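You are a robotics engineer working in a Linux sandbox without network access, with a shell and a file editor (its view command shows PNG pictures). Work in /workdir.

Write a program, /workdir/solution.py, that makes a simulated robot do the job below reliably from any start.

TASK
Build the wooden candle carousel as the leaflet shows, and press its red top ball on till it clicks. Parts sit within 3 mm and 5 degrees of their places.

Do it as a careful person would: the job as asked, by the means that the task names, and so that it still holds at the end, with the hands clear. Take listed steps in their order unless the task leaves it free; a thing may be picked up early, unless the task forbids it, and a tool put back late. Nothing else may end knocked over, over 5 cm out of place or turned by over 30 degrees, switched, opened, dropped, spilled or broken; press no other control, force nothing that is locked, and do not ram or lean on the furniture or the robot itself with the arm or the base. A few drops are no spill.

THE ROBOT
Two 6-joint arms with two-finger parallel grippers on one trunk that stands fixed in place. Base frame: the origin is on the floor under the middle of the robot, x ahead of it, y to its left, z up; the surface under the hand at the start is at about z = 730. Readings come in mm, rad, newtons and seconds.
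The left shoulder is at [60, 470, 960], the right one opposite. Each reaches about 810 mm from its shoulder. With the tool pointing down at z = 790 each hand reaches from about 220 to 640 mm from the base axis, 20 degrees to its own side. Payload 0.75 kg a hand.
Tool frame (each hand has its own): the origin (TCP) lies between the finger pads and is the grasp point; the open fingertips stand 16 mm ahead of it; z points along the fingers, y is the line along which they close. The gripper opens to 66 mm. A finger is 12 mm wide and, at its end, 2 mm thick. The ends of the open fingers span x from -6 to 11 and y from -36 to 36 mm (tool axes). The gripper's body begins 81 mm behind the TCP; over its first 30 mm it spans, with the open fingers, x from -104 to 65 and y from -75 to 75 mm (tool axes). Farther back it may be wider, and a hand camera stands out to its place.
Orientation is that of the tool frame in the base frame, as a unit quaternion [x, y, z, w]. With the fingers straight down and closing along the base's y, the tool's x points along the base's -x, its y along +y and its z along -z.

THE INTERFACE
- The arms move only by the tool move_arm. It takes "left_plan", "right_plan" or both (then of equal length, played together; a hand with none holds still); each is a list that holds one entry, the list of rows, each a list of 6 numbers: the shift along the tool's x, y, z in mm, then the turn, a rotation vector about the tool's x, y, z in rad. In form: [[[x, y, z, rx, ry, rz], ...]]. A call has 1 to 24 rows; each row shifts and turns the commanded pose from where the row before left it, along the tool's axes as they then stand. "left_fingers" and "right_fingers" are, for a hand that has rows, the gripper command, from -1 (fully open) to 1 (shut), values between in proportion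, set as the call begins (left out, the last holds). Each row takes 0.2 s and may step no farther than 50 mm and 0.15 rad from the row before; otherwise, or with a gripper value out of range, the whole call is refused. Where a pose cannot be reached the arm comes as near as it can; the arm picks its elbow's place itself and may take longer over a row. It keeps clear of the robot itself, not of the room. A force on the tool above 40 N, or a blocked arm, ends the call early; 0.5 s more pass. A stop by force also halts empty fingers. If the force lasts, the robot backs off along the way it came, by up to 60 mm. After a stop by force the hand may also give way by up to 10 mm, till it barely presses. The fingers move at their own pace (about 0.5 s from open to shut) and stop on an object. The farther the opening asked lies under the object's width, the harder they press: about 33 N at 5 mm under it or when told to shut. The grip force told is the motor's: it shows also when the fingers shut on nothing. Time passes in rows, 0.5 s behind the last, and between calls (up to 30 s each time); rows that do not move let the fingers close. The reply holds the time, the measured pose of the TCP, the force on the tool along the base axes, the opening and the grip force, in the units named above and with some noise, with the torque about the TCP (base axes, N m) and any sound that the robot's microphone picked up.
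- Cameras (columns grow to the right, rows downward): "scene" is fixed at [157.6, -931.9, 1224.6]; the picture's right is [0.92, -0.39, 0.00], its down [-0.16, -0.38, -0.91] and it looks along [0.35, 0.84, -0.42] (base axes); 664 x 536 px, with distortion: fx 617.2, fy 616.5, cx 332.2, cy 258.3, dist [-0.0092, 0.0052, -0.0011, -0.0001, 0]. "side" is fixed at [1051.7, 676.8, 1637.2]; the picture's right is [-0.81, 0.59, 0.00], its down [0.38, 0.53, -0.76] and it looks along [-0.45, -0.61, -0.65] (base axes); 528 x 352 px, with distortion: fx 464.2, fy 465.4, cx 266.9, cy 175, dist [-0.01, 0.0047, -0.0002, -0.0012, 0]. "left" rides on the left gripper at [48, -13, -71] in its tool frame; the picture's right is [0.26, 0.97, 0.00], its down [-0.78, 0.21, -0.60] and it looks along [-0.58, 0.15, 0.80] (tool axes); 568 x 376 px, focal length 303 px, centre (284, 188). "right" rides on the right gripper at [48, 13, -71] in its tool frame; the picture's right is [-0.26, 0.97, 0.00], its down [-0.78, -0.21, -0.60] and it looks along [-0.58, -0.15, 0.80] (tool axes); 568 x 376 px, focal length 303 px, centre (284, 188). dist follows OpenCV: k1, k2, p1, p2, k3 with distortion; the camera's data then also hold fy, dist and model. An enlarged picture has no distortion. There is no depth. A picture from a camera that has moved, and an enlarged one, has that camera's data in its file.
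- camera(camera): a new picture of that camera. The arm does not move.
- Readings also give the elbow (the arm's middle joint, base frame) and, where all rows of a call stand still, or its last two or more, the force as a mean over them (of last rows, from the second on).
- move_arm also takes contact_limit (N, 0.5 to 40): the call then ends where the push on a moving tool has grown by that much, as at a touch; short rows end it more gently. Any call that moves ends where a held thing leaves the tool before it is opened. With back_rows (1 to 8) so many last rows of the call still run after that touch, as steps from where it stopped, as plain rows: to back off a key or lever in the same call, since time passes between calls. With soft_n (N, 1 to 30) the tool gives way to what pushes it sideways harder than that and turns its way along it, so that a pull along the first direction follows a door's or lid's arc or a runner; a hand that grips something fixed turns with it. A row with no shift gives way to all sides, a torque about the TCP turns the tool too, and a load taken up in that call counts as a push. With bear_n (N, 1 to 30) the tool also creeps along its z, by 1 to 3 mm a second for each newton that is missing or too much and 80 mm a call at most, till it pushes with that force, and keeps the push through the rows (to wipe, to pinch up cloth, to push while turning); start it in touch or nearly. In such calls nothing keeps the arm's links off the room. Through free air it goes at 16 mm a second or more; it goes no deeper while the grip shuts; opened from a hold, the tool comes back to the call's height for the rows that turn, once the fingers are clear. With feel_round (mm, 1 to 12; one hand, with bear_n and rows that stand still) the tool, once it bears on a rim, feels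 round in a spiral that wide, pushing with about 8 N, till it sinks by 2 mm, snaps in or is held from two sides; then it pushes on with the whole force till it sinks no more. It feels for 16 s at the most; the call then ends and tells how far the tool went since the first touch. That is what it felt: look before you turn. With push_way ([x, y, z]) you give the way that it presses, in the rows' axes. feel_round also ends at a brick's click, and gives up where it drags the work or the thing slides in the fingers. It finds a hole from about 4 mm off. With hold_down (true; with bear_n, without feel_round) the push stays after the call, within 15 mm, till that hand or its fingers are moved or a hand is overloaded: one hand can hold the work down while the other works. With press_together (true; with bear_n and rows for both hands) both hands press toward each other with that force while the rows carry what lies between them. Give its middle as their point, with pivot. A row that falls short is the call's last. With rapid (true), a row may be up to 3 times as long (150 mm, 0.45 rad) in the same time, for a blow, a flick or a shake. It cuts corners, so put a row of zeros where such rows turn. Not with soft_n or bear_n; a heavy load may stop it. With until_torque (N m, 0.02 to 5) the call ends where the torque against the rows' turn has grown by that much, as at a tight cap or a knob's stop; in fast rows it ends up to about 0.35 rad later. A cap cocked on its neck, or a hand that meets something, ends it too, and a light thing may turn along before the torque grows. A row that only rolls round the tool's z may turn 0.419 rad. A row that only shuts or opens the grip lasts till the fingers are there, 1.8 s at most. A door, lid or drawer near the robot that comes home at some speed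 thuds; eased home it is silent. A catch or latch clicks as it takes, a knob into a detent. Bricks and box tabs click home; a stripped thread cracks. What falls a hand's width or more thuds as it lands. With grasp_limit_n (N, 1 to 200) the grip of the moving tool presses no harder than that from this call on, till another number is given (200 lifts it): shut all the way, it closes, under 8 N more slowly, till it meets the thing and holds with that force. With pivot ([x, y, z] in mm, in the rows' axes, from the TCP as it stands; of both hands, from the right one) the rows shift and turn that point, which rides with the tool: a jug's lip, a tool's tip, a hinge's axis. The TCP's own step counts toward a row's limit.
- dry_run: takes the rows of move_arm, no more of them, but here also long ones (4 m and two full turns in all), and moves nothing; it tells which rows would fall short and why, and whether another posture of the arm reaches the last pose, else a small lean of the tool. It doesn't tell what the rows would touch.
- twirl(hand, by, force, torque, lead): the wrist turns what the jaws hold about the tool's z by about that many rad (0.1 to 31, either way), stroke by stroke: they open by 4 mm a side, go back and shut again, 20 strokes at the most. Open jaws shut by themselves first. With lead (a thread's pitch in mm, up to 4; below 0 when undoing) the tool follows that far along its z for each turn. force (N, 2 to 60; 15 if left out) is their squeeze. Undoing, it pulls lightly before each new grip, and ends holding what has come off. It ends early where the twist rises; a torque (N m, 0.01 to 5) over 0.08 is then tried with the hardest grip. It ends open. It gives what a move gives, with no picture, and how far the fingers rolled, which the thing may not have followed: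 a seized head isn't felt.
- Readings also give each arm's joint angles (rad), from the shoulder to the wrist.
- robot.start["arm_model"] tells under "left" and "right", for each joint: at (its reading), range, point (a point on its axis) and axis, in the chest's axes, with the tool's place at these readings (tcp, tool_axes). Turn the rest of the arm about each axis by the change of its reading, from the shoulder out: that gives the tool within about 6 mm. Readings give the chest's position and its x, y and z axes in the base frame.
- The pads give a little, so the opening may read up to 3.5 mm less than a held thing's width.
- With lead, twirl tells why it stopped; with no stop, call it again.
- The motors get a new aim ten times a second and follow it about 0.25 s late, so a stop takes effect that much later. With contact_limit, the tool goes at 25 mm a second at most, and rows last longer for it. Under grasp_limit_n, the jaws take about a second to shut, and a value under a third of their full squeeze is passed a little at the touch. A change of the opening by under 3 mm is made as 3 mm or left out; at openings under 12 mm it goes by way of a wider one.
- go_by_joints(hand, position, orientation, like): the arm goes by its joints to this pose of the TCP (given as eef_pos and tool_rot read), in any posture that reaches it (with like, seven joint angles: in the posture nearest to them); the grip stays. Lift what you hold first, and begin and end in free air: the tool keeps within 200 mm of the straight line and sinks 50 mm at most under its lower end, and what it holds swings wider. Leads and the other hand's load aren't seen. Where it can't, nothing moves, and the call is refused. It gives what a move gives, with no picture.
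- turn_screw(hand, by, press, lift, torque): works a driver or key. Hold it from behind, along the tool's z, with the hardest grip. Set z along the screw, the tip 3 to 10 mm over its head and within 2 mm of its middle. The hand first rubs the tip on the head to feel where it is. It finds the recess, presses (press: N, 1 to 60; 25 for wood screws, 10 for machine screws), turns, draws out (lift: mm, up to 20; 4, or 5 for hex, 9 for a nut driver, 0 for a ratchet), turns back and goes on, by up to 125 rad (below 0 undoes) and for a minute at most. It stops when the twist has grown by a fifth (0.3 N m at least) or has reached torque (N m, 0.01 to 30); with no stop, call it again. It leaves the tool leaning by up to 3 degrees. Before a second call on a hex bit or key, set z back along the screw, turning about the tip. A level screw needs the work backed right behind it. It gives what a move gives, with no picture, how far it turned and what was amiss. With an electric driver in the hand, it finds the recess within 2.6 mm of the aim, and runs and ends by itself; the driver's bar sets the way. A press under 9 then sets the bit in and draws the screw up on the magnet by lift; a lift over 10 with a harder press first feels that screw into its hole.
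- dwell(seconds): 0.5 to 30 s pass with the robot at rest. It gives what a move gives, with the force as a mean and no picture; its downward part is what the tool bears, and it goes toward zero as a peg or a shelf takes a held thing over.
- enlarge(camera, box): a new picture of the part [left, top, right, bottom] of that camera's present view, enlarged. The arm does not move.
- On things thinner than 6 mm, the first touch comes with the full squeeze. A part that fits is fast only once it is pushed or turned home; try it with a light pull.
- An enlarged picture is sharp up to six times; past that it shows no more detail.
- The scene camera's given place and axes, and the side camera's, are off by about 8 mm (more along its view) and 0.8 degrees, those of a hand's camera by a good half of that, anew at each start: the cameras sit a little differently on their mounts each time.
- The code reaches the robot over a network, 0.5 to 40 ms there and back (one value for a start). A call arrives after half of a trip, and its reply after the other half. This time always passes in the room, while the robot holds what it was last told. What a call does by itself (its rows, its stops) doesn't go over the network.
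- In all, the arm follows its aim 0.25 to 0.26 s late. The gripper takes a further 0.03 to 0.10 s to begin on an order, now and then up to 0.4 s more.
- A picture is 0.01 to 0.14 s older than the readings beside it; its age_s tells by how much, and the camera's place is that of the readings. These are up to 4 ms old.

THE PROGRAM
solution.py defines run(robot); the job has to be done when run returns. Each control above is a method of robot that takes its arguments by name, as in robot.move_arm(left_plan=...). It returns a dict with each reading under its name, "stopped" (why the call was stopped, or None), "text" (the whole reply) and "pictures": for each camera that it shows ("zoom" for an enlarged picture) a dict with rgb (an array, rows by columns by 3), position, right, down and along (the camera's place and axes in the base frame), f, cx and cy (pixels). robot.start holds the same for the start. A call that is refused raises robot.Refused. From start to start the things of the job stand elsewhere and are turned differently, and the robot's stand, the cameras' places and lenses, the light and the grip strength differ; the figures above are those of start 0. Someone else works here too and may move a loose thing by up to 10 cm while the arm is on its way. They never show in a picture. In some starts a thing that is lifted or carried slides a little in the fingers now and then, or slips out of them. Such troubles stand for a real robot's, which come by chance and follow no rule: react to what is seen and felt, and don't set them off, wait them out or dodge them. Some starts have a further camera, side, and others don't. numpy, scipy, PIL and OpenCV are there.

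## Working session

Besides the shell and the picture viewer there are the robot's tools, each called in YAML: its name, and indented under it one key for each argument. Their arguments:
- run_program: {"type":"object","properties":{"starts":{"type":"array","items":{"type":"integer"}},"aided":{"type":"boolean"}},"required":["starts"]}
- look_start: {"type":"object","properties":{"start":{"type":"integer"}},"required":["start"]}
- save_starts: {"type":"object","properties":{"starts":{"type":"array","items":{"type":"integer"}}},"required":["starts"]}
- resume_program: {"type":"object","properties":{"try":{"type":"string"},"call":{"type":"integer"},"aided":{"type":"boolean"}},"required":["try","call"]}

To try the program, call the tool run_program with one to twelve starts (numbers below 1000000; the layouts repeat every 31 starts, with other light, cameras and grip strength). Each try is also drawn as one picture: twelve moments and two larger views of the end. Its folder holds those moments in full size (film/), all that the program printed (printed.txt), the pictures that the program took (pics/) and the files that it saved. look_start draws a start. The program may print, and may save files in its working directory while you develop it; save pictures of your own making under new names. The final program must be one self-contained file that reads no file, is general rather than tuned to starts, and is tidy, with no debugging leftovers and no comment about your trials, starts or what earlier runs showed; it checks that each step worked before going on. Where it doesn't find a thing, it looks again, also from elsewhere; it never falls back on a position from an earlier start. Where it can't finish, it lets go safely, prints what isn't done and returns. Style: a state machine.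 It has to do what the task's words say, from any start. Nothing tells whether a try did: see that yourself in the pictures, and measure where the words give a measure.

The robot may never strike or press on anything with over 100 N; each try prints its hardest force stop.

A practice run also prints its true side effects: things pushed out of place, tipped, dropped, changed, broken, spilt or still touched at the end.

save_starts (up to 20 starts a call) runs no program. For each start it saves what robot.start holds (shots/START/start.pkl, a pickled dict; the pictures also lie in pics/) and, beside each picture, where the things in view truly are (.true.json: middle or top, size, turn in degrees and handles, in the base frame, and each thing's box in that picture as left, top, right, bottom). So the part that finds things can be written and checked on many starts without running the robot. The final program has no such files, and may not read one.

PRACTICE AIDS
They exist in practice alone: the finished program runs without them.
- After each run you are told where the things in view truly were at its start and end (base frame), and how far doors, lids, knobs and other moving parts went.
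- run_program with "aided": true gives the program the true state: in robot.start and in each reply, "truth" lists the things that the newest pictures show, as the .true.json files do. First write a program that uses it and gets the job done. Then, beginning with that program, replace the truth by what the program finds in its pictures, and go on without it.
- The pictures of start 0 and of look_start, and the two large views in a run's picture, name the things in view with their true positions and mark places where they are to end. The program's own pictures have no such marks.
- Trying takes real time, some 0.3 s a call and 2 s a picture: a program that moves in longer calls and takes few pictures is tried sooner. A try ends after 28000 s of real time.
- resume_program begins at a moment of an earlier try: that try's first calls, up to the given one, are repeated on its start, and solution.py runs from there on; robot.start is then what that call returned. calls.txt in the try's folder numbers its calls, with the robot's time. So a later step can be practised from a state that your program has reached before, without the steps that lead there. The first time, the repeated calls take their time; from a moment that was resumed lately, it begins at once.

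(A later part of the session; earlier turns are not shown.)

```bash
cd /workdir && ./sm 044_start35 044_start1 044_start13 044_start69 | grep -v '^    ' | cut -c1-330
```

```text
044_start35
 0-122 200r turntable r-30(0.27) seen4 st9 push low0.87 [0.1 0.1 0.2 -0.1 0.1 0.1] True
 122-178 94r tree l-45(1.56) seen4 st6 push low0.81 [-0.1 0.1 0.1 -0.0 0.0 1.7] True
 178-231 87r tree l-45(2.64) seen5 st11 push low0.66 [0.2 0.2 0.1 0.2 0.0 -0.8] True
 231-280 81r tree r-45(2.91) seen3 st4 push low0.84 [-0.0 0.2 0.1 -0.0 -0.0 -0.3] True
 280-365 124r post r45(0.6) seen7 st18 push low0.74 [-0.3 0.0 0.3 -0.1 0.5 -0.5] True
 365-433 110r post r-15(0.32) seen5 st12 push low0.86 [0.1 0.3 0.2 0.1 -0.0 -0.2] True
 433-512 123r post r30(0.37) seen6 st13 push3 low0.83 [-0.3 0.0 0.2 -0.1 0.1 -0.2] True
 512-597 101r frame r-15(2.46) seen7 st17 push low0.89 [0.3 -0.1 0.3 -0.0 -0.0 0.0] True
 597-672 316r candle r30(10.04) seen4 st9 push low0.86 [0.2 0.3 0.0 -0.0 -0.0 -0.2] True HO
 672-733 190r candle r30(0.53) seen5 st8 push low0.81 [-0.5 -0.1 -0.0 0.1 -0.0 -0.1] True
 733-786 117r candle r30(0.54) seen4 st8 push3 low0.76 [0.0 -0.4 0.1 -0.1 0.1 0.5] True
 786-860 115r hub r-30(2.13) seen5 st14 push3 low0.9 [-0.3 0.0 0.4 -0.0 0.0 0.8] True
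 860-915 144r vane l-45(1.9) seen4 st11 push low0.76 [0.2 0.3 0.9 0.4 3.6 0.0] True
 915-1116 340r vane l-45(2.93) seen16 st78 1096:SETBACK the vane does not go in 1099:SETBACK the left arm cannot reach there 1102:SETBACK the left arm cannot reach there 1103:SETBACK the left arm cannot reach there 1104:SETBACK the left arm cannot reach there 1105:SETBACK the left arm cannot reach there 1106:SETBACK the left arm
 total 1240s 2142r
044_start1
 0-120 197r turntable r0(0.18) seen4 st6 push low0.92 [0.2 0.2 0.3 -0.1 0.0 -0.0] True
 120-168 108r tree r30(1.16) seen4 st4 push low0.65 [-0.1 0.4 0.1 0.1 -0.1 -1.5] True
 168-222 98r tree r30(1.29) seen5 st6 push low0.67 [-0.4 -0.1 0.1 -0.1 -0.1 0.0] True
 222-294 102r tree l-45(2.56) seen6 st13 push low0.82 [0.4 0.1 0.1 0.0 -0.1 -0.4] True
 294-371 148r post r30(0.4) seen4 st12 push low0.79 [0.5 -0.2 0.1 -0.0 -0.3 -0.1] True 311:EV turned 5.34 [(-0.07401270090220104)]
 371-437 117r post r-15(0.33) seen5 st10 push low0.85 [0.2 0.1 0.0 0.0 -0.2 -0.0] True
 437-494 91r post r-15(0.32) seen4 st7 push low0.84 [-0.2 0.2 0.1 -0.1 -0.1 0.3] True
 494-590 121r frame r-15(2.28) seen8 st28 push low0.88 [0.3 -0.4 0.1 -0.1 0.0 -0.1] True
 590-651 242r candle r7(7.78) seen5 st7 push low0.71 [0.1 -0.3 -0.2 -0.3 0.2 -0.1] True
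 651-713 211r candle r30(0.56) seen5 st13 push low0.8 [0.1 0.5 -0.3 0.1 -0.0 -0.0] True
 713-780 130r candle r30(0.52) seen6 st13 push low0.8 [-0.4 -0.1 -0.6 0.1 -0.1 -0.8] True
 780-840 100r hub r-30(2.2) seen4 st14 push low0.79 [-0.1 0.1 -0.2 0.1 -0.0 -5.1] True
 840-897 156r vane l-45(2.06) seen4 st8 push low0.76 [-0.0 0.1 0.9 0.7 4.0 -0.1] True
 897-945 125r vane r-45(2.32) seen4 st5 push low0.83 [-0.2 0.3 1.1 0.2 3.7 -0.1] True
 945-1026 253r vane l-45(4.26)@-60.0 vane l38(2.4) seen5 st11 push low0.75 [-0.1 0.1 0.9 0.5 3.6 0.3] True 961:EV turned -60.0 [(0.06953856788828099), (-8.155770453526054)]
 1026-1107 248r vane l-38(6.8)@90.0 vane l-38(3.82) seen5 st12 push low0.78 [0.3 -0.3 1.0 0.3 4.2 -0.0] True 1044:EV turned 90.0 [(-0.0012643369353405416), (18.728145857537964)]
 1107-1193 230r vane l30(16.01)@-60.0 vane l30(13.9) seen4 st7 push low0.81 [0.0 0.4 0.8 0.8 3.6 -0.1] True 1122:EV turned -60.0 [(0.5614729055101485), (22.302469667612915)] HO
 1193-1277 207r vane l30(16.9)@-60.0 vane l30(14.8) seen4 st7 push low0.72 [0.4 0.2 0.8 0.3 3.7 -0.1] True 1208:EV turned -60.0 [(0.2789384600379808), (23.551097556229024)] HO
 1277-1388 244r ball l60(3.2) seen8 st16 push low0.47 [0.7 0.3 0.0 0.3 0.4 1.3] True 1292:EV turned -23.9 [(-0.22005346262266273), (-0.11375848044190524)] 1352:SETBACK the ball is not in the left hand as it should be
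 1388-1422 77r seen0 st0 1399:said right ['heard: snap']
 total 1872s 3205r
044_start13
 0-122 187r turntable r-15(0.19) seen5 st8 push low0.92 [0.2 -0.1 0.4 0.0 0.1 0.0] True
 122-175 104r tree l30(1.2) seen4 st9 push low0.73 [0.2 0.3 0.0 0.0 0.0 0.9] True
 175-224 94r tree l30(1.47) seen4 st5 push low0.73 [-0.1 -0.4 0.1 0.0 -0.0 -1.9] True
 224-294 120r tree l30(4.14)@-120.0 tree l30(1.35) seen4 st8 push low0.71 [-0.1 0.1 0.0 0.0 -0.2 0.0] True 240:EV turned -120.0 [(5.598647830590737)]
 294-385 163r post r45(0.5) seen6 st20 push low0.72 [0.0 0.4 0.1 0.1 0.0 -1.1] True 311:EV turned -5.44 [(0.025831470752602625)]
 385-440 105r post r-15(0.31) seen5 st8 push low0.84 [-0.1 0.2 -0.0 0.4 0.3 0.2] True
 440-515 114r post r30(0.37) seen6 st15 push low0.83 [0.3 -0.4 0.2 -0.0 -0.0 0.1] True
 515-608 130r frame r-15(2.45) seen8 st19 push low0.89 [-0.1 -0.5 0.1 -0.0 -0.1 0.2] True
 608-670 265r candle l-52(2.15) seen5 st14 push low0.91 [0.3 0.2 -0.1 -0.1 -0.3 0.4] True
 670-728 179r candle r30(0.55) seen4 st10 push low0.8 [0.1 -0.1 -0.4 0.1 0.3 0.6] True
 728-775 102r candle r38(0.51) seen4 st8 push low0.84 [0.4 -0.1 -0.4 0.4 0.2 -0.0] True
 775-820 66r hub r-30(2.07) seen4 st8 push low0.8 [-0.2 -0.2 0.5 -0.0 0.1 0.2] True
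 820-877 157r vane l-45(1.79) seen4 st11 push low0.8 [0.1 0.2 1.0 0.6 3.7 -0.1] True
 877-938 151r vane l-15(1.7) seen4 st13 push low0.86 [-0.0 0.0 0.9 -1.1 3.6 0.2] True
 938-993 151r vane l-38(2.0) seen4 st8 push low0.81 [0.2 0.3 0.9 1.4 3.8 -0.2] True
 993-1060 217r vane l-30(4.05)@60.0 vane l-45(1.87) seen4 st8 push low0.79 [-0.1 0.2 1.1 0.6 3.6 -0.0] True 1008:EV turned 60.0 [(0.21176749371857376), (-2.1393244651174586)]
 1060-1119 141r vane l-38(3.24) seen4 st10 push low0.79 [0.2 0.1 0.9 1.4 4.0 -0.1] True
 1119-1200 208r vane l38(4.78)@-120.0 vane l38(1.99) seen5 st11 push low0.74 [0.7 -0.2 0.8 0.8 3.8 0.1] True 1137:EV turned -120.0 [(0.13558695659280465), (-1.8342057830176648)]
 1200-1277 149r ball l-45(1.85) seen6 st12 push low0.55 [-1.0 -0.5 0.1 -3.4 2.1 0.5] True 1217:EV turned 2.26 [(0.75979283434002), (-0.35813919407109635)]
 1277-1314 95r seen0 st0 1293:said right ['heard: snap']
 total 1668s 2898r
044_start69
 0-121 216r turntable r-30(0.24) seen4 st9 push low0.87 [0.1 0.3 0.2 0.0 -0.1 0.1] True
 121-212 129r tree r45(1.43) seen9 st18 push low0.79 [-0.3 -0.3 0.2 -0.1 0.1 2.1] True
 212-260 73r tree r-45(3.09) seen5 st6 push low0.85 [0.1 0.0 0.1 -0.0 -0.1 -0.7] True
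 260-336 120r tree l-45(4.02)@120.0 tree l-45(1.22) seen4 st13 push low0.76 [-0.1 0.1 0.0 0.1 -0.0 0.9] True 278:EV turned 120.0 [(-30.778850534141526)]
 336-411 142r post r45(0.6) seen4 st9 push low0.79 [0.0 -0.3 0.3 0.2 -0.2 -0.6] True 352:EV turned 31.61 [(-0.21176458055330247)]
 411-464 95r post r-15(0.32) seen4 st7 push low0.87 [0.1 -0.3 0.1 0.0 -0.0 -0.6] True
 464-532 103r post r30(0.37) seen5 st14 push low0.8 [0.4 0.1 0.1 0.2 0.0 -0.2] True
 532-641 138r frame r-15(2.44) seen9 st34 push low0.88 [-0.7 -0.1 0.1 0.0 -0.0 0.2] True
 641-743 374r candle r30(10.03) seen8 st22 push low0.8 [0.2 0.2 -0.0 -0.2 -0.1 -0.2] True HO
 743-811 185r candle r30(0.54) seen6 st11 push low0.67 [0.1 -0.3 -0.5 0.1 -0.0 -0.4] True
 811-865 101r candle r30(0.52) seen4 st13 push low0.84 [0.2 0.4 -0.1 0.2 -0.1 -0.8] True
 865-930 96r hub r-30(2.12) seen4 st16 push low0.84 [-0.4 0.0 0.3 0.1 0.1 -0.1] True
 930-987 153r vane l-45(1.78) seen4 st9 push low0.77 [0.0 0.3 0.9 0.3 3.8 -0.3] True
 987-1055 180r vane l-45(3.28) seen6 st15 push low0.74 [0.1 -0.0 1.0 0.4 3.6 0.0] True
 1055-1189 292r vane l-38(4.48)@-60.0 vane l-38(2.43) seen9 st37 push low0.83 [0.1 -0.0 1.0 0.1 3.8 -0.1] True 1074:EV turned -60.0 [(-0.8612609059612357), (-3.7877213303287856)]
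 1189-1282 238r vane l-45(4.82)@-60.0 vane l-45(2.82) seen6 st15 push low0.72 [0.0 -0.1 1.2 2.0 3.9 -0.0] True 1208:EV turned -60.0 [(-1.2902260385050537), (-0.4396683547613994)]
 1282-1366 176r vane l-38(7.43)@-60.0 vane l-38(5.22) seen5 st6 push low0.84 [0.1 0.1 1.2 0.2 3.6 -0.1] True 1302:EV turned -60.0 [(-1.2783419933287412), (-1.7699829713801165)]
 1366-1436 151r vane l30(14.49) seen4 st6 push low0.71 [-0.0 0.1 1.0 0.7 3.6 -0.0] True HO
 1436-1496 115r ball l105(13.33) seen3 st4 push low0.69 [0.7 0.5 0.2 0.5 -0.6 0.1] True HO
 1496-1534 83r seen0 st0 1513:said right ['heard: snap']
 total 1822s 3160r
```

View /workdir/runs/044_start35/film.png

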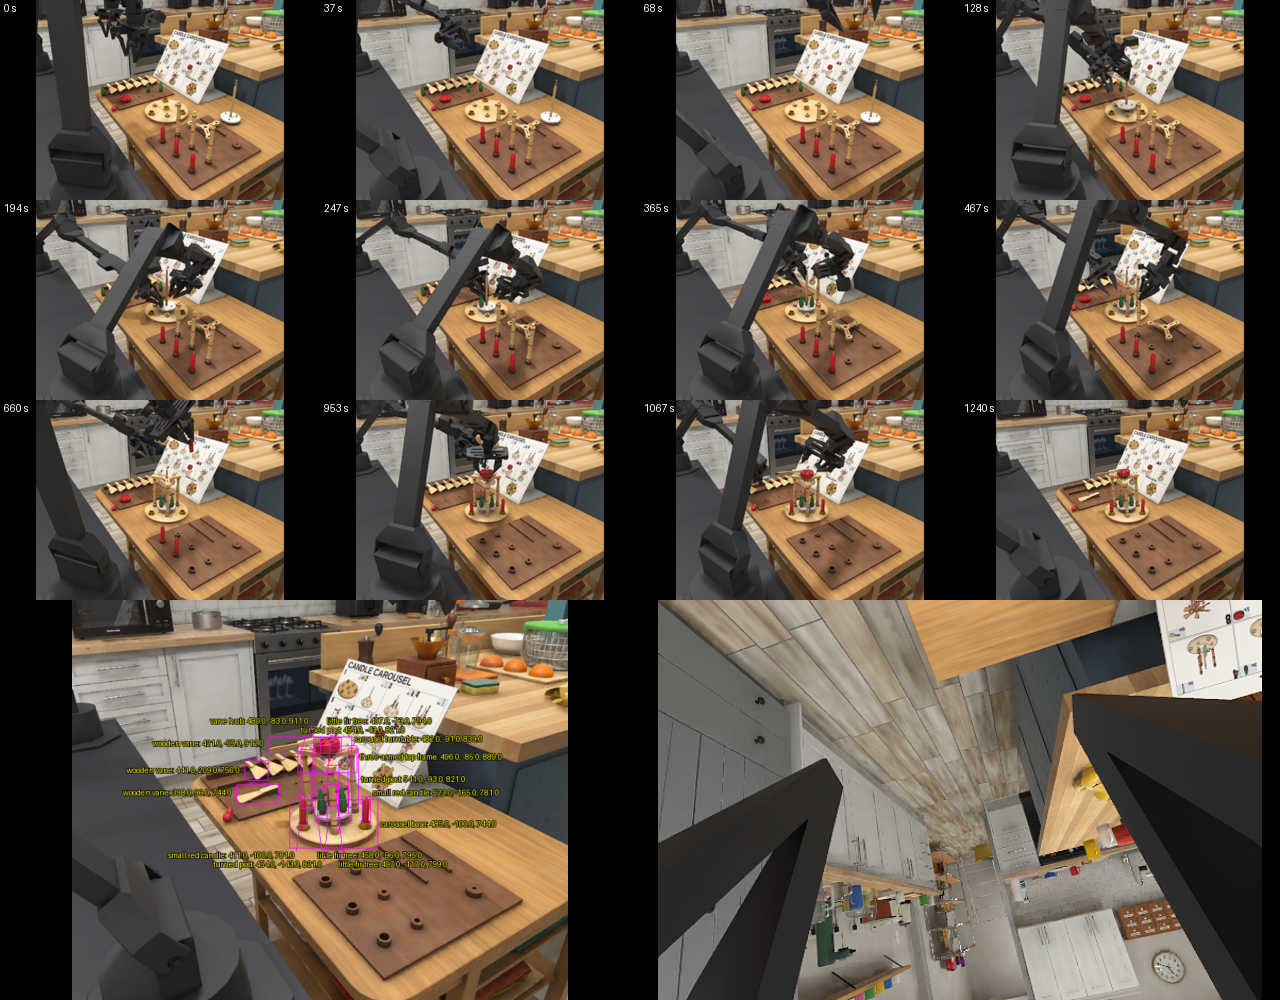

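```bash
cd /workdir && V=NOTHING W=200 ./lg 044_start35 915 190
```

```text
915 look vane 0.89 sc0.93/617 si0.91/468 le0.88/361 le0.92/676 ri0.85/403 ri0.86/795 low 0.61/993 rack tray sd [0.25 0.28 0.11]
915 built [0.2 0.3 0.9 0.4 3.6 0.0] True
915 ===== choose
915 plan vane 2.93 left -45 0.0
915 ===== fetch
919 look vane 0.89 si0.88/526 le0.87/357 le0.91/670 low 0.69/2122 rack tray sd [0.42 0.54 0.27]
923 at grasp [-0.2 0.7 0.0 0.0 -0.5 -0.2]
924 width 10.9 of 12.2
927 look vane 0.89 le0.89/451 le0.88/451 low 0.98/501 rack tray sd [0.61 1.43 0.44]
928 ===== carry
928 carry 1.08 1.08 None
928 ===== fit
935 look vane 0.87 le0.86/424 le0.87/722 ri0.82/238 ri0.91/562 low 0.81/163 tree sd [0.34 0.33 0.24]
935   seen [-2.7 -1.5 -0.1 -3.4 0.3 -0.2] 3.39 28.03 host tilt 2.36
936   step 20.03 1.59 21.39
937   step 14.4 0.78 15.39
938   step 15.39 2.19 14.26
939   step 14.26 2.22 14.37
940   step 14.37 2.1 14.58
941   step 14.58 2.0 14.77
945 look vane 0.79 le0.73/413 le0.79/727 ri0.76/221 ri0.87/507 low 0.81/164 tree sd [0.32 0.34 0.2]
945   seen [-2.2 0.9 -0.1 -0.1 0.4 -0.7] 2.91 13.63 host tilt 2.46
946   step 13.63 0.2 16.34
950 look vane 0.66 le0.87/414 le0.90/708 ri0.77/235 ri0.11/505 low 0.82/644 hub sd [0.34 0.35 0.2]
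950   seen [0.2 -0.9 0.0 0.2 0.3 0.0] 0.69 16.06 host tilt 2.47
951   step 7.9 0.35 8.76
952   step 4.76 0.62 1.82
953     locate left 0 0.59 1708.41 1.61
953     locate left 1 0.59 1704.4 1.63
953     locate left 4 0.72 1672.32 9.08
955     locate right 0 0.61 4067.5 1.29
955     locate right 1 0.61 4068.65 1.35
956 look vane 0.81 le0.91/388 le0.87/600 ri0.69/285 ri0.75/566 low 0.73/284 post sd [0.33 0.35 0.19]
956   seen [-0.6 -3.0 0.0 -19.9 1.0 0.0] 3.21 10.82 host tilt 0.53
957   step 13.4 8.06 9.74
958   step 13.4 1.0 11.11
959   step 13.4 1.23 13.52
960   step 13.52 2.5 25.37
964     locate right 0 0.63 4156.68 1.89
964     locate right 1 0.63 4147.58 1.99
965 look vane 0.61 si0.86/214 le0.64/375 le0.43/823 ri0.78/208 ri0.70/475 low 0.76/724 hub sd [0.3 0.29 0.27]
965   seen [3.5 -7.9 0.4 -15.1 -9.4 -0.2] 8.33 28.21 host tilt 2.7
966   step 20.21 5.8 2.86
967   step 13.4 1.42 20.22
968   step 15.4 2.4 12.79
969   step 13.4 3.39 10.64
970   step 13.4 3.76 10.35
976 look vane 0.87 sc0.88/428 si0.89/228 le0.86/384 le0.88/525 ri0.75/222 ri0.89/480 low 0.56/915 rack tray sd [0.23 0.26 0.13]
976   seen [-4.7 2.9 -0.3 -15.3 -8.9 1.9] 6.13 12.78 host tilt 3.73
977   step 13.4 2.69 13.64
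978   step 13.64 1.77 12.91
979   step 13.4 1.97 13.1
980   step 13.4 1.37 15.04
986 look vane 0.84 sc0.94/442 si0.83/259 le0.83/385 le0.81/540 ri0.63/223 ri0.87/459 low 0.53/872 rack tray sd [0.23 0.26 0.14]
986   seen [-0.9 0.7 -0.1 -14.9 -11.4 1.9] 1.73 14.61 host tilt 2.83
987   step 14.61 1.15 18.39
988   step 15.4 5.76 15.91
989   step 15.4 6.13 14.75
990   step 14.75 1.38 15.71
996 look vane 0.85 sc0.91/454 si0.86/255 le0.83/384 le0.87/529 ri0.71/202 ri0.87/470 low 0.51/859 rack tray sd [0.23 0.26 0.13]
996   seen [-0.9 -0.5 -0.0 -14.8 -10.7 2.5] 1.28 15.66 host tilt 2.78
997   step 15.4 2.25 16.06
998   step 15.4 2.11 19.65
999   step 15.4 1.43 26.38
1000   step 15.4 8.55 17.04
1006 look vane 0.79 sc0.80/457 si0.49/265 le0.86/386 le0.85/565 ri0.72/214 ri0.83/491 low 0.51/836 rack tray sd [0.23 0.26 0.14]
1006   seen [-4.7 -6.2 0.0 -14.1 -10.6 0.5] 7.85 16.52 host tilt 3.46
1007   step 15.4 3.9 14.57
1008   step 14.57 3.42 14.17
1009   step 14.17 3.26 13.53
1010   step 13.53 3.44 13.3
1016 look vane 0.85 sc0.93/447 si0.75/262 le0.90/381 le0.84/504 ri0.68/201 ri0.87/466 low 0.55/868 rack tray sd [0.23 0.25 0.13]
1016   seen [-3.0 3.0 -0.2 -13.4 -10.0 1.7] 4.75 13.85 host tilt 2.54
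1017   step 13.85 4.82 13.6
1018   step 13.6 4.8 13.73
1019   step 13.73 4.71 13.97
1020   step 13.97 4.88 14.02
1026 look vane 0.86 sc0.92/431 si0.84/257 le0.89/376 le0.89/492 ri0.70/230 ri0.87/471 low 0.57/895 rack tray sd [0.23 0.26 0.15]
1026   seen [-3.2 3.6 -0.2 -13.3 -9.7 2.3] 5.33 14.06 host tilt 2.55
1027   step 14.06 5.38 15.49
1028   step 15.4 5.51 15.42
1029   step 15.4 5.7 15.44
1030   step 15.4 5.57 15.36
1036 look vane 0.83 sc0.75/400 si0.84/265 le0.88/381 le0.89/498 ri0.71/210 ri0.87/439 low 0.56/891 rack tray sd [0.23 0.26 0.16]
1036   seen [-2.2 4.2 -0.2 -13.7 -10.2 2.0] 5.21 16.07 host tilt 2.37
1037   step 15.4 4.73 18.07
1038   step 15.4 3.25 22.34
1039   step 15.4 2.52 28.58
1040   step 15.4 4.57 20.97
1043     locate left 0 0.71 2087.45 3.79
1043     locate left 1 0.8 2095.05 4.36
1046 look vane 0.83 sc0.93/462 si0.78/256 le0.87/386 le0.85/619 ri0.65/294 ri0.82/606 low 0.51/848 rack tray sd [0.23 0.26 0.14]
1046   seen [-5.2 -7.1 0.0 -13.9 -10.7 0.4] 8.83 19.41 host tilt 2.75
1047   step 14.4 2.46 20.27
1048   step 14.4 4.8 24.38
1049   step 16.38 5.6 21.02
1050   step 14.4 3.32 19.58
1051   step 14.4 2.47 34.17
1052   step 26.17 6.37 13.74
1053   step 13.74 1.75 23.42
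1054   step 15.4 1.26 31.86
1055   step 15.4 8.57 0.92
1056   step 13.4 3.25 13.23
1062 look vane 0.84 sc0.74/451 si0.94/254 le0.91/395 le0.89/502 ri0.65/203 ri0.83/443 low 0.57/856 rack tray sd [0.24 0.26 0.14]
1062   seen [3.4 0.8 0.0 -17.9 -9.4 0.6] 3.4 15.55 host tilt 2.29
1063   step 15.4 9.55 10.51
1064   step 13.4 11.21 11.93
1065   step 13.4 9.74 22.11
1066   step 15.4 5.75 26.0
1072 look vane 0.85 sc0.96/337 si0.80/315 le0.85/392 le0.83/623 ri0.79/255 ri0.87/522 low 0.60/848 rack tray sd [0.23 0.26 0.13]
1072   seen [-5.8 2.6 -0.2 -19.3 -12.1 3.6] 6.82 28.18 host tilt 2.51
1073   step 20.18 5.62 38.67
1074   step 30.67 5.87 43.29
1075   step 35.29 5.19 51.53
1076   step 43.53 6.04 10.05
1077   step 13.4 2.87 25.99
1078   step 15.4 7.25 28.79
1079   step 15.4 2.4 35.47
1080   step 15.4 6.66 22.38
1086 look vane 0.84 sc0.88/392 si0.88/394 le0.93/400 le0.80/638 ri0.70/208 ri0.84/448 low 0.54/833 rack tray sd [0.23 0.26 0.12]
1086   seen [-2.5 -2.7 0.0 -18.9 -14.8 2.4] 3.72 22.14 host tilt 2.52
1087   step 14.4 5.21 31.36
1088   step 23.36 5.57 22.95
1089   step 14.95 2.71 22.37
1090   step 14.4 6.6 20.19
1091   step 14.4 6.76 22.7
1092   step 14.7 5.98 28.13
1093   step 15.4 1.16 21.41
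1094   step 15.4 1.68 21.1
1095   step 15.4 2.13 19.89
1096   step 15.4 2.29 20.27
1096 SETBACK the vane does not go in
1096 ===== recover
1099 SETBACK the left arm cannot reach there
1099 ===== recover
1102 SETBACK the left arm cannot reach there
1102 ===== recover
1103 SETBACK the left arm cannot reach there
1103 ===== recover
1104 SETBACK the left arm cannot reach there
1104 ===== recover
1105 SETBACK the left arm cannot reach there
1105 ===== recover
1106 SETBACK the left arm cannot reach there
1106 ===== recover
1107 SETBACK the left arm cannot reach there
1107 ===== give_up
1111 look vane 0.94 sc0.92/917 le0.95/390 le0.96/426 low 0.55/2845 rack tray sd [0.33 0.43 0.22]
1116 end base [482.3 -92.8 730.0] tilt 0.0 head -0.0
1116 end post [-28.7 50.3 18.6] tilt 0.1 head -165.2
1116 end post [-28.8 -50.1 18.6] tilt 0.1 head -30.2
1116 end post [57.7 0.2 18.8] tilt 0.5 head -30.5
1116 end frame [0.3 -0.1 153.2] tilt 0.1 head 0.0
1116 end vane [-16.1 9.0 190.0] tilt 6.0 head 152.6
1116 end tree [-26.0 1.1 35.7] tilt 0.0 head -59.6
1116 end tree [13.7 22.4 35.7] tilt 0.2 head -77.0
1116 end hub [0.5 0.2 171.8] tilt 2.5 head 32.4
1116 end candle [37.4 -65.3 16.3] tilt 0.1 head -24.5
1116 end candle [-74.5 0.2 16.2] tilt 0.1 head -170.1
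1116 end candle [37.9 65.1 16.3] tilt 0.0 head -30.2
1116 end turntable [-0.0 0.3 17.8] tilt 0.0 head 58.7
1116 end tree [12.3 -22.3 35.7] tilt 0.0 head 43.5
```

```bash
cd /workdir && cat dev/j_skill.py
```

```text
# ---------------------------------------------------------------- looking closely

SWINGS = [(0, 0.25), (0.4, 0), (0, 0.5), (0.9, 0), (1.5, 0)]       # of a held part: between the pads, and about its own x


class Look:
    """Pictures of a part and a spot by it from the fixed cameras and some hands, and what they tell."""

    def __init__(self, room, arms, part, spot):
        self.room, self.part, self.bodies = room, part, room.bodies()
        before_look(room, arms, part, spot)  #dev
        self.others = [body for body in self.bodies if body is not part and all(body is not arm.held for arm in room.arms)]
        radius = part.shape.radius + np.linalg.norm(part.middle - spot) / 3 + 25
        self.views, self.cameras = room.fixed_views((2 * part.middle + spot) / 3, radius, apply(part.T, part.shape.skin[::5]), [part])
        self.wide, self.hands = list(self.views), {arm: arm.camera() for arm in arms}
        for arm in sorted(arms, key=lambda arm: arm.held is not part):
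            prior = self.hands[arm]
            wide = room.shoot(prior.body)
            locate(wide, self.others + [part] * (arm.held is not part), prior, self.bodies, np.any(arm.touch_up != np.eye(4)))
            if arm.held is part:
                part.T = prior.body.T @ inv(arm.mount) @ arm.grip
            self.views += [wide] + [room.shoot(prior.body, spot, 45)] * bool(room.framed(prior.body, spot))
            self.wide.append(wide)
            self.cameras.append(prior)

    def fit(self, *priors):
        """Fits the part within the first of its priors that serves, and all else with it; tells whether it is there."""
        room, part, best = self.room, self.part, (-1, None, None)
        rotors = [rotor for rotor in room.built("turntable") + room.built("hub") if rotor is not part]
        for rotor in rotors:
            rocked, before = room.leeway(rotor, 0.06, 0.15, part), rotor.T
            share, length = agreement(self.views, rocked.group, self.bodies)
            if share < 0.8:
                hunt(self.wide, rocked.group, rocked, self.bodies, 1600)
                refine(self.views, rocked.group, [rocked], self.bodies, (10, 5))
                if (agreement(self.views, rocked.group, self.bodies)[0] - share) * length < 40:
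                    rocked.put(before)
        for prior in priors:
            hunt(self.wide, prior.group, prior, self.bodies, 1600)
            refine(self.views, prior.group, [prior], self.bodies, (10, 5))
            best = max(best, (agreement(self.views, prior.group, self.bodies)[0], part.T, prior), key=first)
            if best[0] > SURE:
                break
        prior = best[2]
        prior.put(best[1])
        work = [Prior(room.base, FLAT, 0.015 * UPRIGHT, riders=[rider for rider in room.fast_on(room.base) if rider is not part])]
        work += [room.leeway(rotor, 0.01, 0.06, part) for rotor in rotors]
        for tray in map(room.furniture.get, TRAYS):
            work.append(Prior(tray, 0.5 * FLAT, 0.003 * UPRIGHT, riders=[rider for rider in room.lying_on(tray) if rider is not part]))
        refine(self.views, self.others + [part], self.cameras + work + [prior], self.bodies, (8, 4, 3))
        looked(self)  #dev
        if agreement(self.views, prior.group, self.bodies)[0] < FOUND:
            return False
        if self.belied([room.base]) and not room.follow_base():
            raise Setback("the base is no longer where it was")
        for arm, camera in self.hands.items():
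            own = [view for view in self.wide if view.camera is camera.body]
            if agreement(own, self.others + [part], self.bodies)[0] > FOUND:
                arm.sighted(camera)
            if arm.held is part:
                arm.hold.T = inv(part.T) @ arm.tool
        return True

    def fit_held(self, arm):
        """Finds the part where it now lies between the fingers, also if it has slid or swung there."""
        part, before = self.part, self.part.T
        tool = before @ arm.hold.T
        pad, axes = apply(tool, arm.hold.pad), tool[:3, :3]
        priors = [Prior(part, [2, 1.5, 2], [0.025, 0.06, 0.025], pad, axes)]
        for swung, rolled in [(0, 0)] + [(side * a, side * b) for a, b in SWINGS for side in (-1, 1)]:
            part.T = nudged(before, np.r_[0, 0, 0, swung * axes[:, 1] + rolled * before[:3, 0]], pad)
            priors.append(Prior(part, [7, 2, 7], [0.06, 0.2, 0.06], pad, axes))
        part.T = before
        if not self.fit(*priors):
            raise Setback(f"the {part.name} is not in the {arm.hand} hand as it should be")

    def right_way_up(self, arm):
        right_way_up(self.views, self.part, self.bodies)
        arm.hold.T = inv(self.part.T) @ arm.tool

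    def raised(self, tray, spot):
        """Whether a tray has been drawn up from the table at a spot. If it has only slid, that is noted."""
        before, group = tray.T, [tray] + self.room.lying_on(tray)
        flat = agreement(self.wide, group, self.bodies)[0]
        if flat > 0.78:
            return False
        prior = Prior(tray, [2, 2, 1], [0.035, 0.035, 0.01], tray.p + 130 * unit((tray.p - spot) * FLAT), riders=group[1:])
        hunt(self.wide, group, prior, self.bodies, 2400)
        refine(self.wide, group, [prior], self.bodies, (10, 5))
        step = step_between(before, tray.T, spot) * (agreement(self.wide, group, self.bodies)[0] > flat + 0.08)
        note("raised?", flat, agreement(self.wide, group, self.bodies)[0], step[:3].round(1))  #dev
        prior.put(nudged(before, step * [1, 1, 0, 0, 0, 1], spot))
        return step[2] > 3.5

    def belied(self, bodies):
        """Those of the bodies that the pictures should show well, and that none of them does."""
        gone = []
        for body in bodies:
            shares, lengths = np.array([agreement([view], [body], self.bodies) for view in self.wide]).T
            if lengths.sum() > body.shape.radius * 2 + 100 and shares @ lengths < GONE * lengths.sum():
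                gone += [body] * bool(np.all(shares[lengths > 100] < SURE))
        return gone


def watch(room, arm, spot, points, tools):
    """Takes a hand to where its camera sees the points by a spot, clear of the other at work. Tells if it could."""
    worker = room.other(arm)
    busy = np.vstack([np.c_[worker.points(q, OPEN / 2), RADII] for q in worker.solve(np.array(tools))])
    q, eyes, cost = room.viewpoints(arm, spot + 8 * Z, [150, 200, 270], [10, 25, 40, 55])
    camera = Body(arm.hand, None, arm.tool @ arm.mount)
    if angle_between(spot - camera.p, camera.T[:3, :3] @ SIGHT) < 0.2:
        q, eyes, cost = np.vstack([q, arm.q]), np.vstack([eyes, camera.p]), np.r_[cost, -0.5]
    across = unit((eyes - spot)[:, :2]) @ unit(((tools[0] @ worker.mount)[:3, 3] - spot)[:2])
    cost += np.linalg.norm(eyes - spot, axis=1) / 200 + 0.6 * across ** 2 + 0.15 * abs(q - arm.q).max(1)
    order = np.argsort(cost)[:400]
    space = Space(room, arm)
    space.spheres = busy[np.isfinite(busy).all(1)]
    order = order[space.clearance(q[order], arm.width) > 18]
    bodies = [body for body in room.bodies() if body is not worker.held]
    seen = {}
    for k in order:
        eye = tuple(eyes[k].round())
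        if eye not in seen:
            seen[eye] = room.in_sight(eyes[k], points, busy[:len(RADII)], bodies)
        cost[k] += 4 * (1 - seen[eye])
    for k in order[np.argsort(cost[order])][:5]:
        try:
            if np.any(q[k] != arm.q):
                room.travel(arm, q[k], ways=WAYS[:1])
            return True
        except Blocked:
            continue
    return False


# ---------------------------------------------------------------- handling

def approach(room, hold):
    """Brings the open fingers round a part that lies, sits or is held out, steering by the cameras."""
    arm, part, other = hold.arm, hold.part, room.other(hold.arm)
    passed = other.held is part
    room.bodies()
    room.travel(arm, arm.solve(hold.tool @ pose(-STAND_OFF * Z)), hold.opened, alone=not passed)
    look = Look(room, [arm, other] if passed else [arm], part, apply(hold.tool, hold.pad))
    if passed:
        look.fit_held(other)
    elif not look.fit(Prior(part, 1.5, 0.02), Prior(part, [5, 5, 2], 0.08)):
        raise Setback(f"the {part.name} is no longer where it was")
    pad = apply(hold.tool, hold.pad)
    arm.reach(hold.tool @ pose(-18 * Z), pad - 18 * hold.tool[:3, 2], 2.5)
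    arm.reach(hold.tool, pad, 1.2)
    note("at grasp", miss(arm.tool, hold.tool, pad))  #dev


def grasp(room, hold):
    approach(room, hold)
    hold.arm.fingers(0, 4)
    note("width", hold.arm.width, "of", hold.width)  #dev
    if not hold.width - 5 < hold.arm.width < hold.width + 2.5:
        let_go(room, hold)
        raise Setback(f"the {hold.arm.hand} hand missed the {hold.part.name}")


def let_go(room, hold):
    """Opens a hand and draws it back from a part."""
    arm = hold.arm
    room.bodies()
    arm.hold = None
    arm.fingers(hold.opened, 3)
    arm.glide(arm.tool @ pose(-STAND_OFF * Z), 8.0)


def lift(room, hold):
    """Raises a grasped part out of where it lay, and sees that it has come alone and how it hangs in the hand.

    A vane is rocked on the way out, as its peg binds in the rack when it is drawn the least bit askew."""
    arm, part, start = hold.arm, hold.part, hold.arm.tool
    arm.hold, part.place = hold, None
    spot, share, racked = part.p, np.linspace(0, 1, 25)[1:], room.racked(part)
    if racked:
        rocking = np.c_[1.8 * np.sin(8 * np.pi * share), 0.8 * np.minimum(2 * share, 1), 1.2 * np.sin(6 * np.pi * share)] * DEG
        arm.follow(arm.solve(nudged(start, np.c_[np.outer(15 * share, Z), rocking @ part.T[:3, :3].T], spot - 5 * Z)), 0.9, False)
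    else:
        arm.glide(shifted(start, 15 * Z), 4.0)
    look = Look(room, [arm], part, part.middle + 15 * Z)
    stuck, expected = racked and look.raised(room.furniture["rack tray"], spot), part.p
    if not stuck:
        look.fit_held(arm)
    if stuck or racked and part.p[2] < expected[2] - 5:
        arm.glide(start, 4.0, free=False)
        let_go(room, hold)
        raise Setback(f"the {part.name} sticks in its holder")
    look.right_way_up(arm)
    arm.glide(shifted(arm.tool, (LIFT - 15) * Z), 10.0)


def hand_over(room, hold, posture, onward):
    """Passes a part from one hand to the other."""
    room.travel(hold.arm, posture, alone=True)
    grasp(room, onward)
    onward.arm.hold = onward
    let_go(room, hold)
    look = Look(room, room.arms, hold.part, hold.part.middle)
    look.fit_held(onward.arm)
    look.right_way_up(onward.arm)


def lay_down(room, hold):
    """Lays a held part on a tray."""
    arm, part, tool = hold.arm, hold.part, best_lay(room, hold)
    lowest = apply(tool @ arm.grip, part.shape.skin)[:, 2].min()
    room.travel(arm, arm.solve(shifted(tool, LIFT * Z)), alone=True)
    room.bodies()
    with suppress(Setback):
        Look(room, [arm], part, part.middle).fit(Prior(part, 2, 0.05))
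    arm.glide(shifted(arm.tool, (lowest - apply(part.T, part.shape.skin)[:, 2].min()) * Z), 4.0, free=False)
    let_go(room, hold)


def turn_rotor(room, rotor, angle, hold):
    """Turns the turntable or the hub. A vane is only cradled, so that the hand cannot lift it from its slot."""
    arm, sweep = hold.arm, angle
    room.travel(room.other(arm), REST)
    if hold.part.name == "vane":
        approach(room, hold)
        arm.fingers(hold.width + 2.5, 3)
        sweep += np.sign(angle) * 1.25 / np.linalg.norm((apply(arm.tool, hold.pad) - rotor.p)[:2])
    else:
        grasp(room, hold)
    steps = np.outer(np.linspace(0, sweep, 25)[1:], np.r_[0, 0, 0, Z])
    arm.follow(arm.solve(nudged(arm.tool, steps, rotor.p)), 6.0)
    room.spin(rotor, angle)
    let_go(room, hold)
    if not Look(room, [arm], rotor, rotor.middle).fit(room.leeway(rotor, 0.03, 0.1), room.leeway(rotor, 0.03, 0.35)):
        raise Setback(f"the {rotor.name} is not turned as it should be")
    note("EV turned", angle / DEG, [room.askew(r) / DEG for r in room.built("turntable") + room.built("hub")])  #dev


def press_ball(room, ball):
    """Presses on the ball from above, ever harder, till it clicks."""
    arm, rest = best_press(room, ball)
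    room.travel(arm, arm.solve(shifted(rest @ pose(-25 * Z), 15 * Z)), PARTED, alone=True)
    before = ball.middle
    if not Look(room, [arm], ball, ball.middle).fit(Prior(ball, 1.5, 0.04)):
        raise Setback("the ball is no longer where it was")
    rest, top = shifted(rest, ball.middle - before), apply(ball.T, 31 * Z)
    arm.reach(shifted(rest, 8 * Z), top + 8 * Z, 2.0)
    arm.reach(shifted(rest, 2.5 * Z), top + 2.5 * Z, 1.0)
    for force in (3, 7, 11, 15, 19, 23, 27, 31):
        if not room.clicked and np.linalg.norm(apply(arm.tool @ inv(rest), top) - top) < 6:
            arm.push(-force * Z, top)
            note("press", force, miss(arm.tool, rest, top))  #dev
    arm.glide(shifted(arm.tool, 25 * Z), 6.0)
    if not room.clicked:
        raise Setback("the ball does not click")


FEET = {"frame": polar(SOCKET_RING, THIRDS), "vane": np.array([[-5.0, 0, -11], [5, 0, -11]])}     # what has to find a hole
PUSHES = {"tree": [], "vane": [2, 4], "ball": [2, 4]}                                           # what it is given where it sticks (N)


class Fitting:
    """Builds the part in a hand into a place, with the other hand looking on."""

    def __init__(self, room, arm, place, turned):
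        self.room, self.arm, self.place, self.turned = room, arm, place, turned
        self.hold, self.part, self.eyes = arm.hold, arm.held, [arm]
        self.feet = FEET.get(place.kind, np.zeros((1, 3)))
        self.pushes = list(PUSHES.get(place.kind, [3, 6, 12, 22]))
        self.enough = 2.5 if place.kind in ("tree", "ball") else 1.0       # from this height it drops home

    def target(self, height):
        """The part's pose at a height over its place, upright even while what bears it rocks."""
        seat = self.room.seat(self.place) @ pose(height * Z) @ self.turned
        return pose(seat[:3, 3], swing(seat[:3, 2], Z) @ seat[:3, :3])

    def tool(self, height):
        return self.target(height) @ self.hold.T

    def foot(self, height):
        return apply(self.target(height), self.feet.mean(0))

    def misses(self):
        self.room.bodies()
        return apply(inv(self.room.seat(self.place) @ self.turned) @ self.part.T, self.feet) - self.feet

    @property
    def aside(self):
        return np.linalg.norm(self.misses()[:, :2], axis=1).max()

    @property
    def height(self):
        return self.misses()[:, 2].mean()

    @property
    def home(self):
        return self.height < self.enough and self.aside < 2

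    def look(self):
        Look(self.room, self.eyes, self.part, self.foot(self.place.gates[-1])).fit_held(self.arm)
        note("  seen", miss(self.part.T, self.target(self.height), self.foot(self.height)), self.aside, self.height, "host tilt", angle_between(self.room.seat(self.place)[:3, 2], Z) / DEG)  #dev

    def step(self, height, free):
        self.arm.edge(self.tool(height), self.foot(height), free)
        note("  step", height, self.aside, self.height)  #dev

    def arrive(self):
        room, arm, top = self.room, self.arm, self.place.depth + HOVER
        room.travel(arm, arm.solve(self.tool(top)), alone=True)
        mouth = self.foot(self.place.gates[-1])
        points = mouth + np.vstack([polar(7, SIXTHS, z) for z in (2, 10, 20)])
        tools = [self.tool(self.place.depth), self.tool(top), self.tool(0), self.tool(0) @ pose(-STAND_OFF * Z)]
        if watch(room, room.other(arm), mouth, points, tools):
            self.eyes = room.arms
        room.sounds.clear()

    def slack(self, gate):
        """How far aside the part may be at a gate: more once it has begun to enter."""
        return 0.7 if self.height > gate - 1.5 else 1.4

    def thread(self, gate):
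        """Brings the part in line just over a gate; if it was seen close to that, goes on through."""
        near = self.height < gate + 7 and self.aside < 2
        for _ in range(6):
            if self.height > gate + 5.5:
                self.step(max(self.height - 8, gate + 3), True)
        for _ in range(4):
            if self.aside > self.slack(gate):
                self.step(np.clip(self.height, gate + 2, gate + 4), self.height > gate + 1)
        for _ in range(3):
            if near and self.aside < self.slack(gate) + 0.6 and self.height > gate - 3:
                self.step(min(self.height - 4, gate - 3.5), False)

    def sink(self):
        """Lowers the threaded part, and pushes it where it sticks."""
        stalls = 0
        while stalls < 2 and self.height > self.enough and self.aside < 2.5:
            before = self.height
            self.step(max(before - 4, self.enough - 2), False)
            stalls += self.height > before - 0.7
        if self.pushes and not self.home and (stalls == 2 or self.height <= self.enough):
            note("push", self.pushes[0])  #dev
            self.arm.push(-self.pushes.pop(0) * Z, self.foot(self.height))

    def run(self):
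        self.arrive()
        for _ in range(16):
            self.look()
            gates = [gate for gate in self.place.gates if gate < self.height + 2.5]
            if self.home:
                return
            if gates or self.aside > 2.5:
                self.thread(max(gates, default=self.place.gates[-1]))
            else:
                self.sink()
        raise Setback(f"the {self.part.name} does not go in")

    def leave(self):
        """Lets go, and checks that the part sits and that the rest has stayed."""
        room, part = self.room, self.part
        let_go(room, self.hold)
        part.place = self.place
        look = Look(room, self.eyes, part, part.p)
        there = look.fit(Prior(part, 1.5, 0.04), Prior(part, 4, 0.15))
        note("built", miss(inv(room.seat(self.place) @ self.turned) @ part.T, np.eye(4), np.zeros(3)), there)  #dev
        if not there or not room.sits(part, self.place):
            raise Setback(f"the {part.name} does not sit in its place")
        for other in look.belied(room.riders(room.base)):
            raise Setback(f"a {other.name} is no longer where it was")
```

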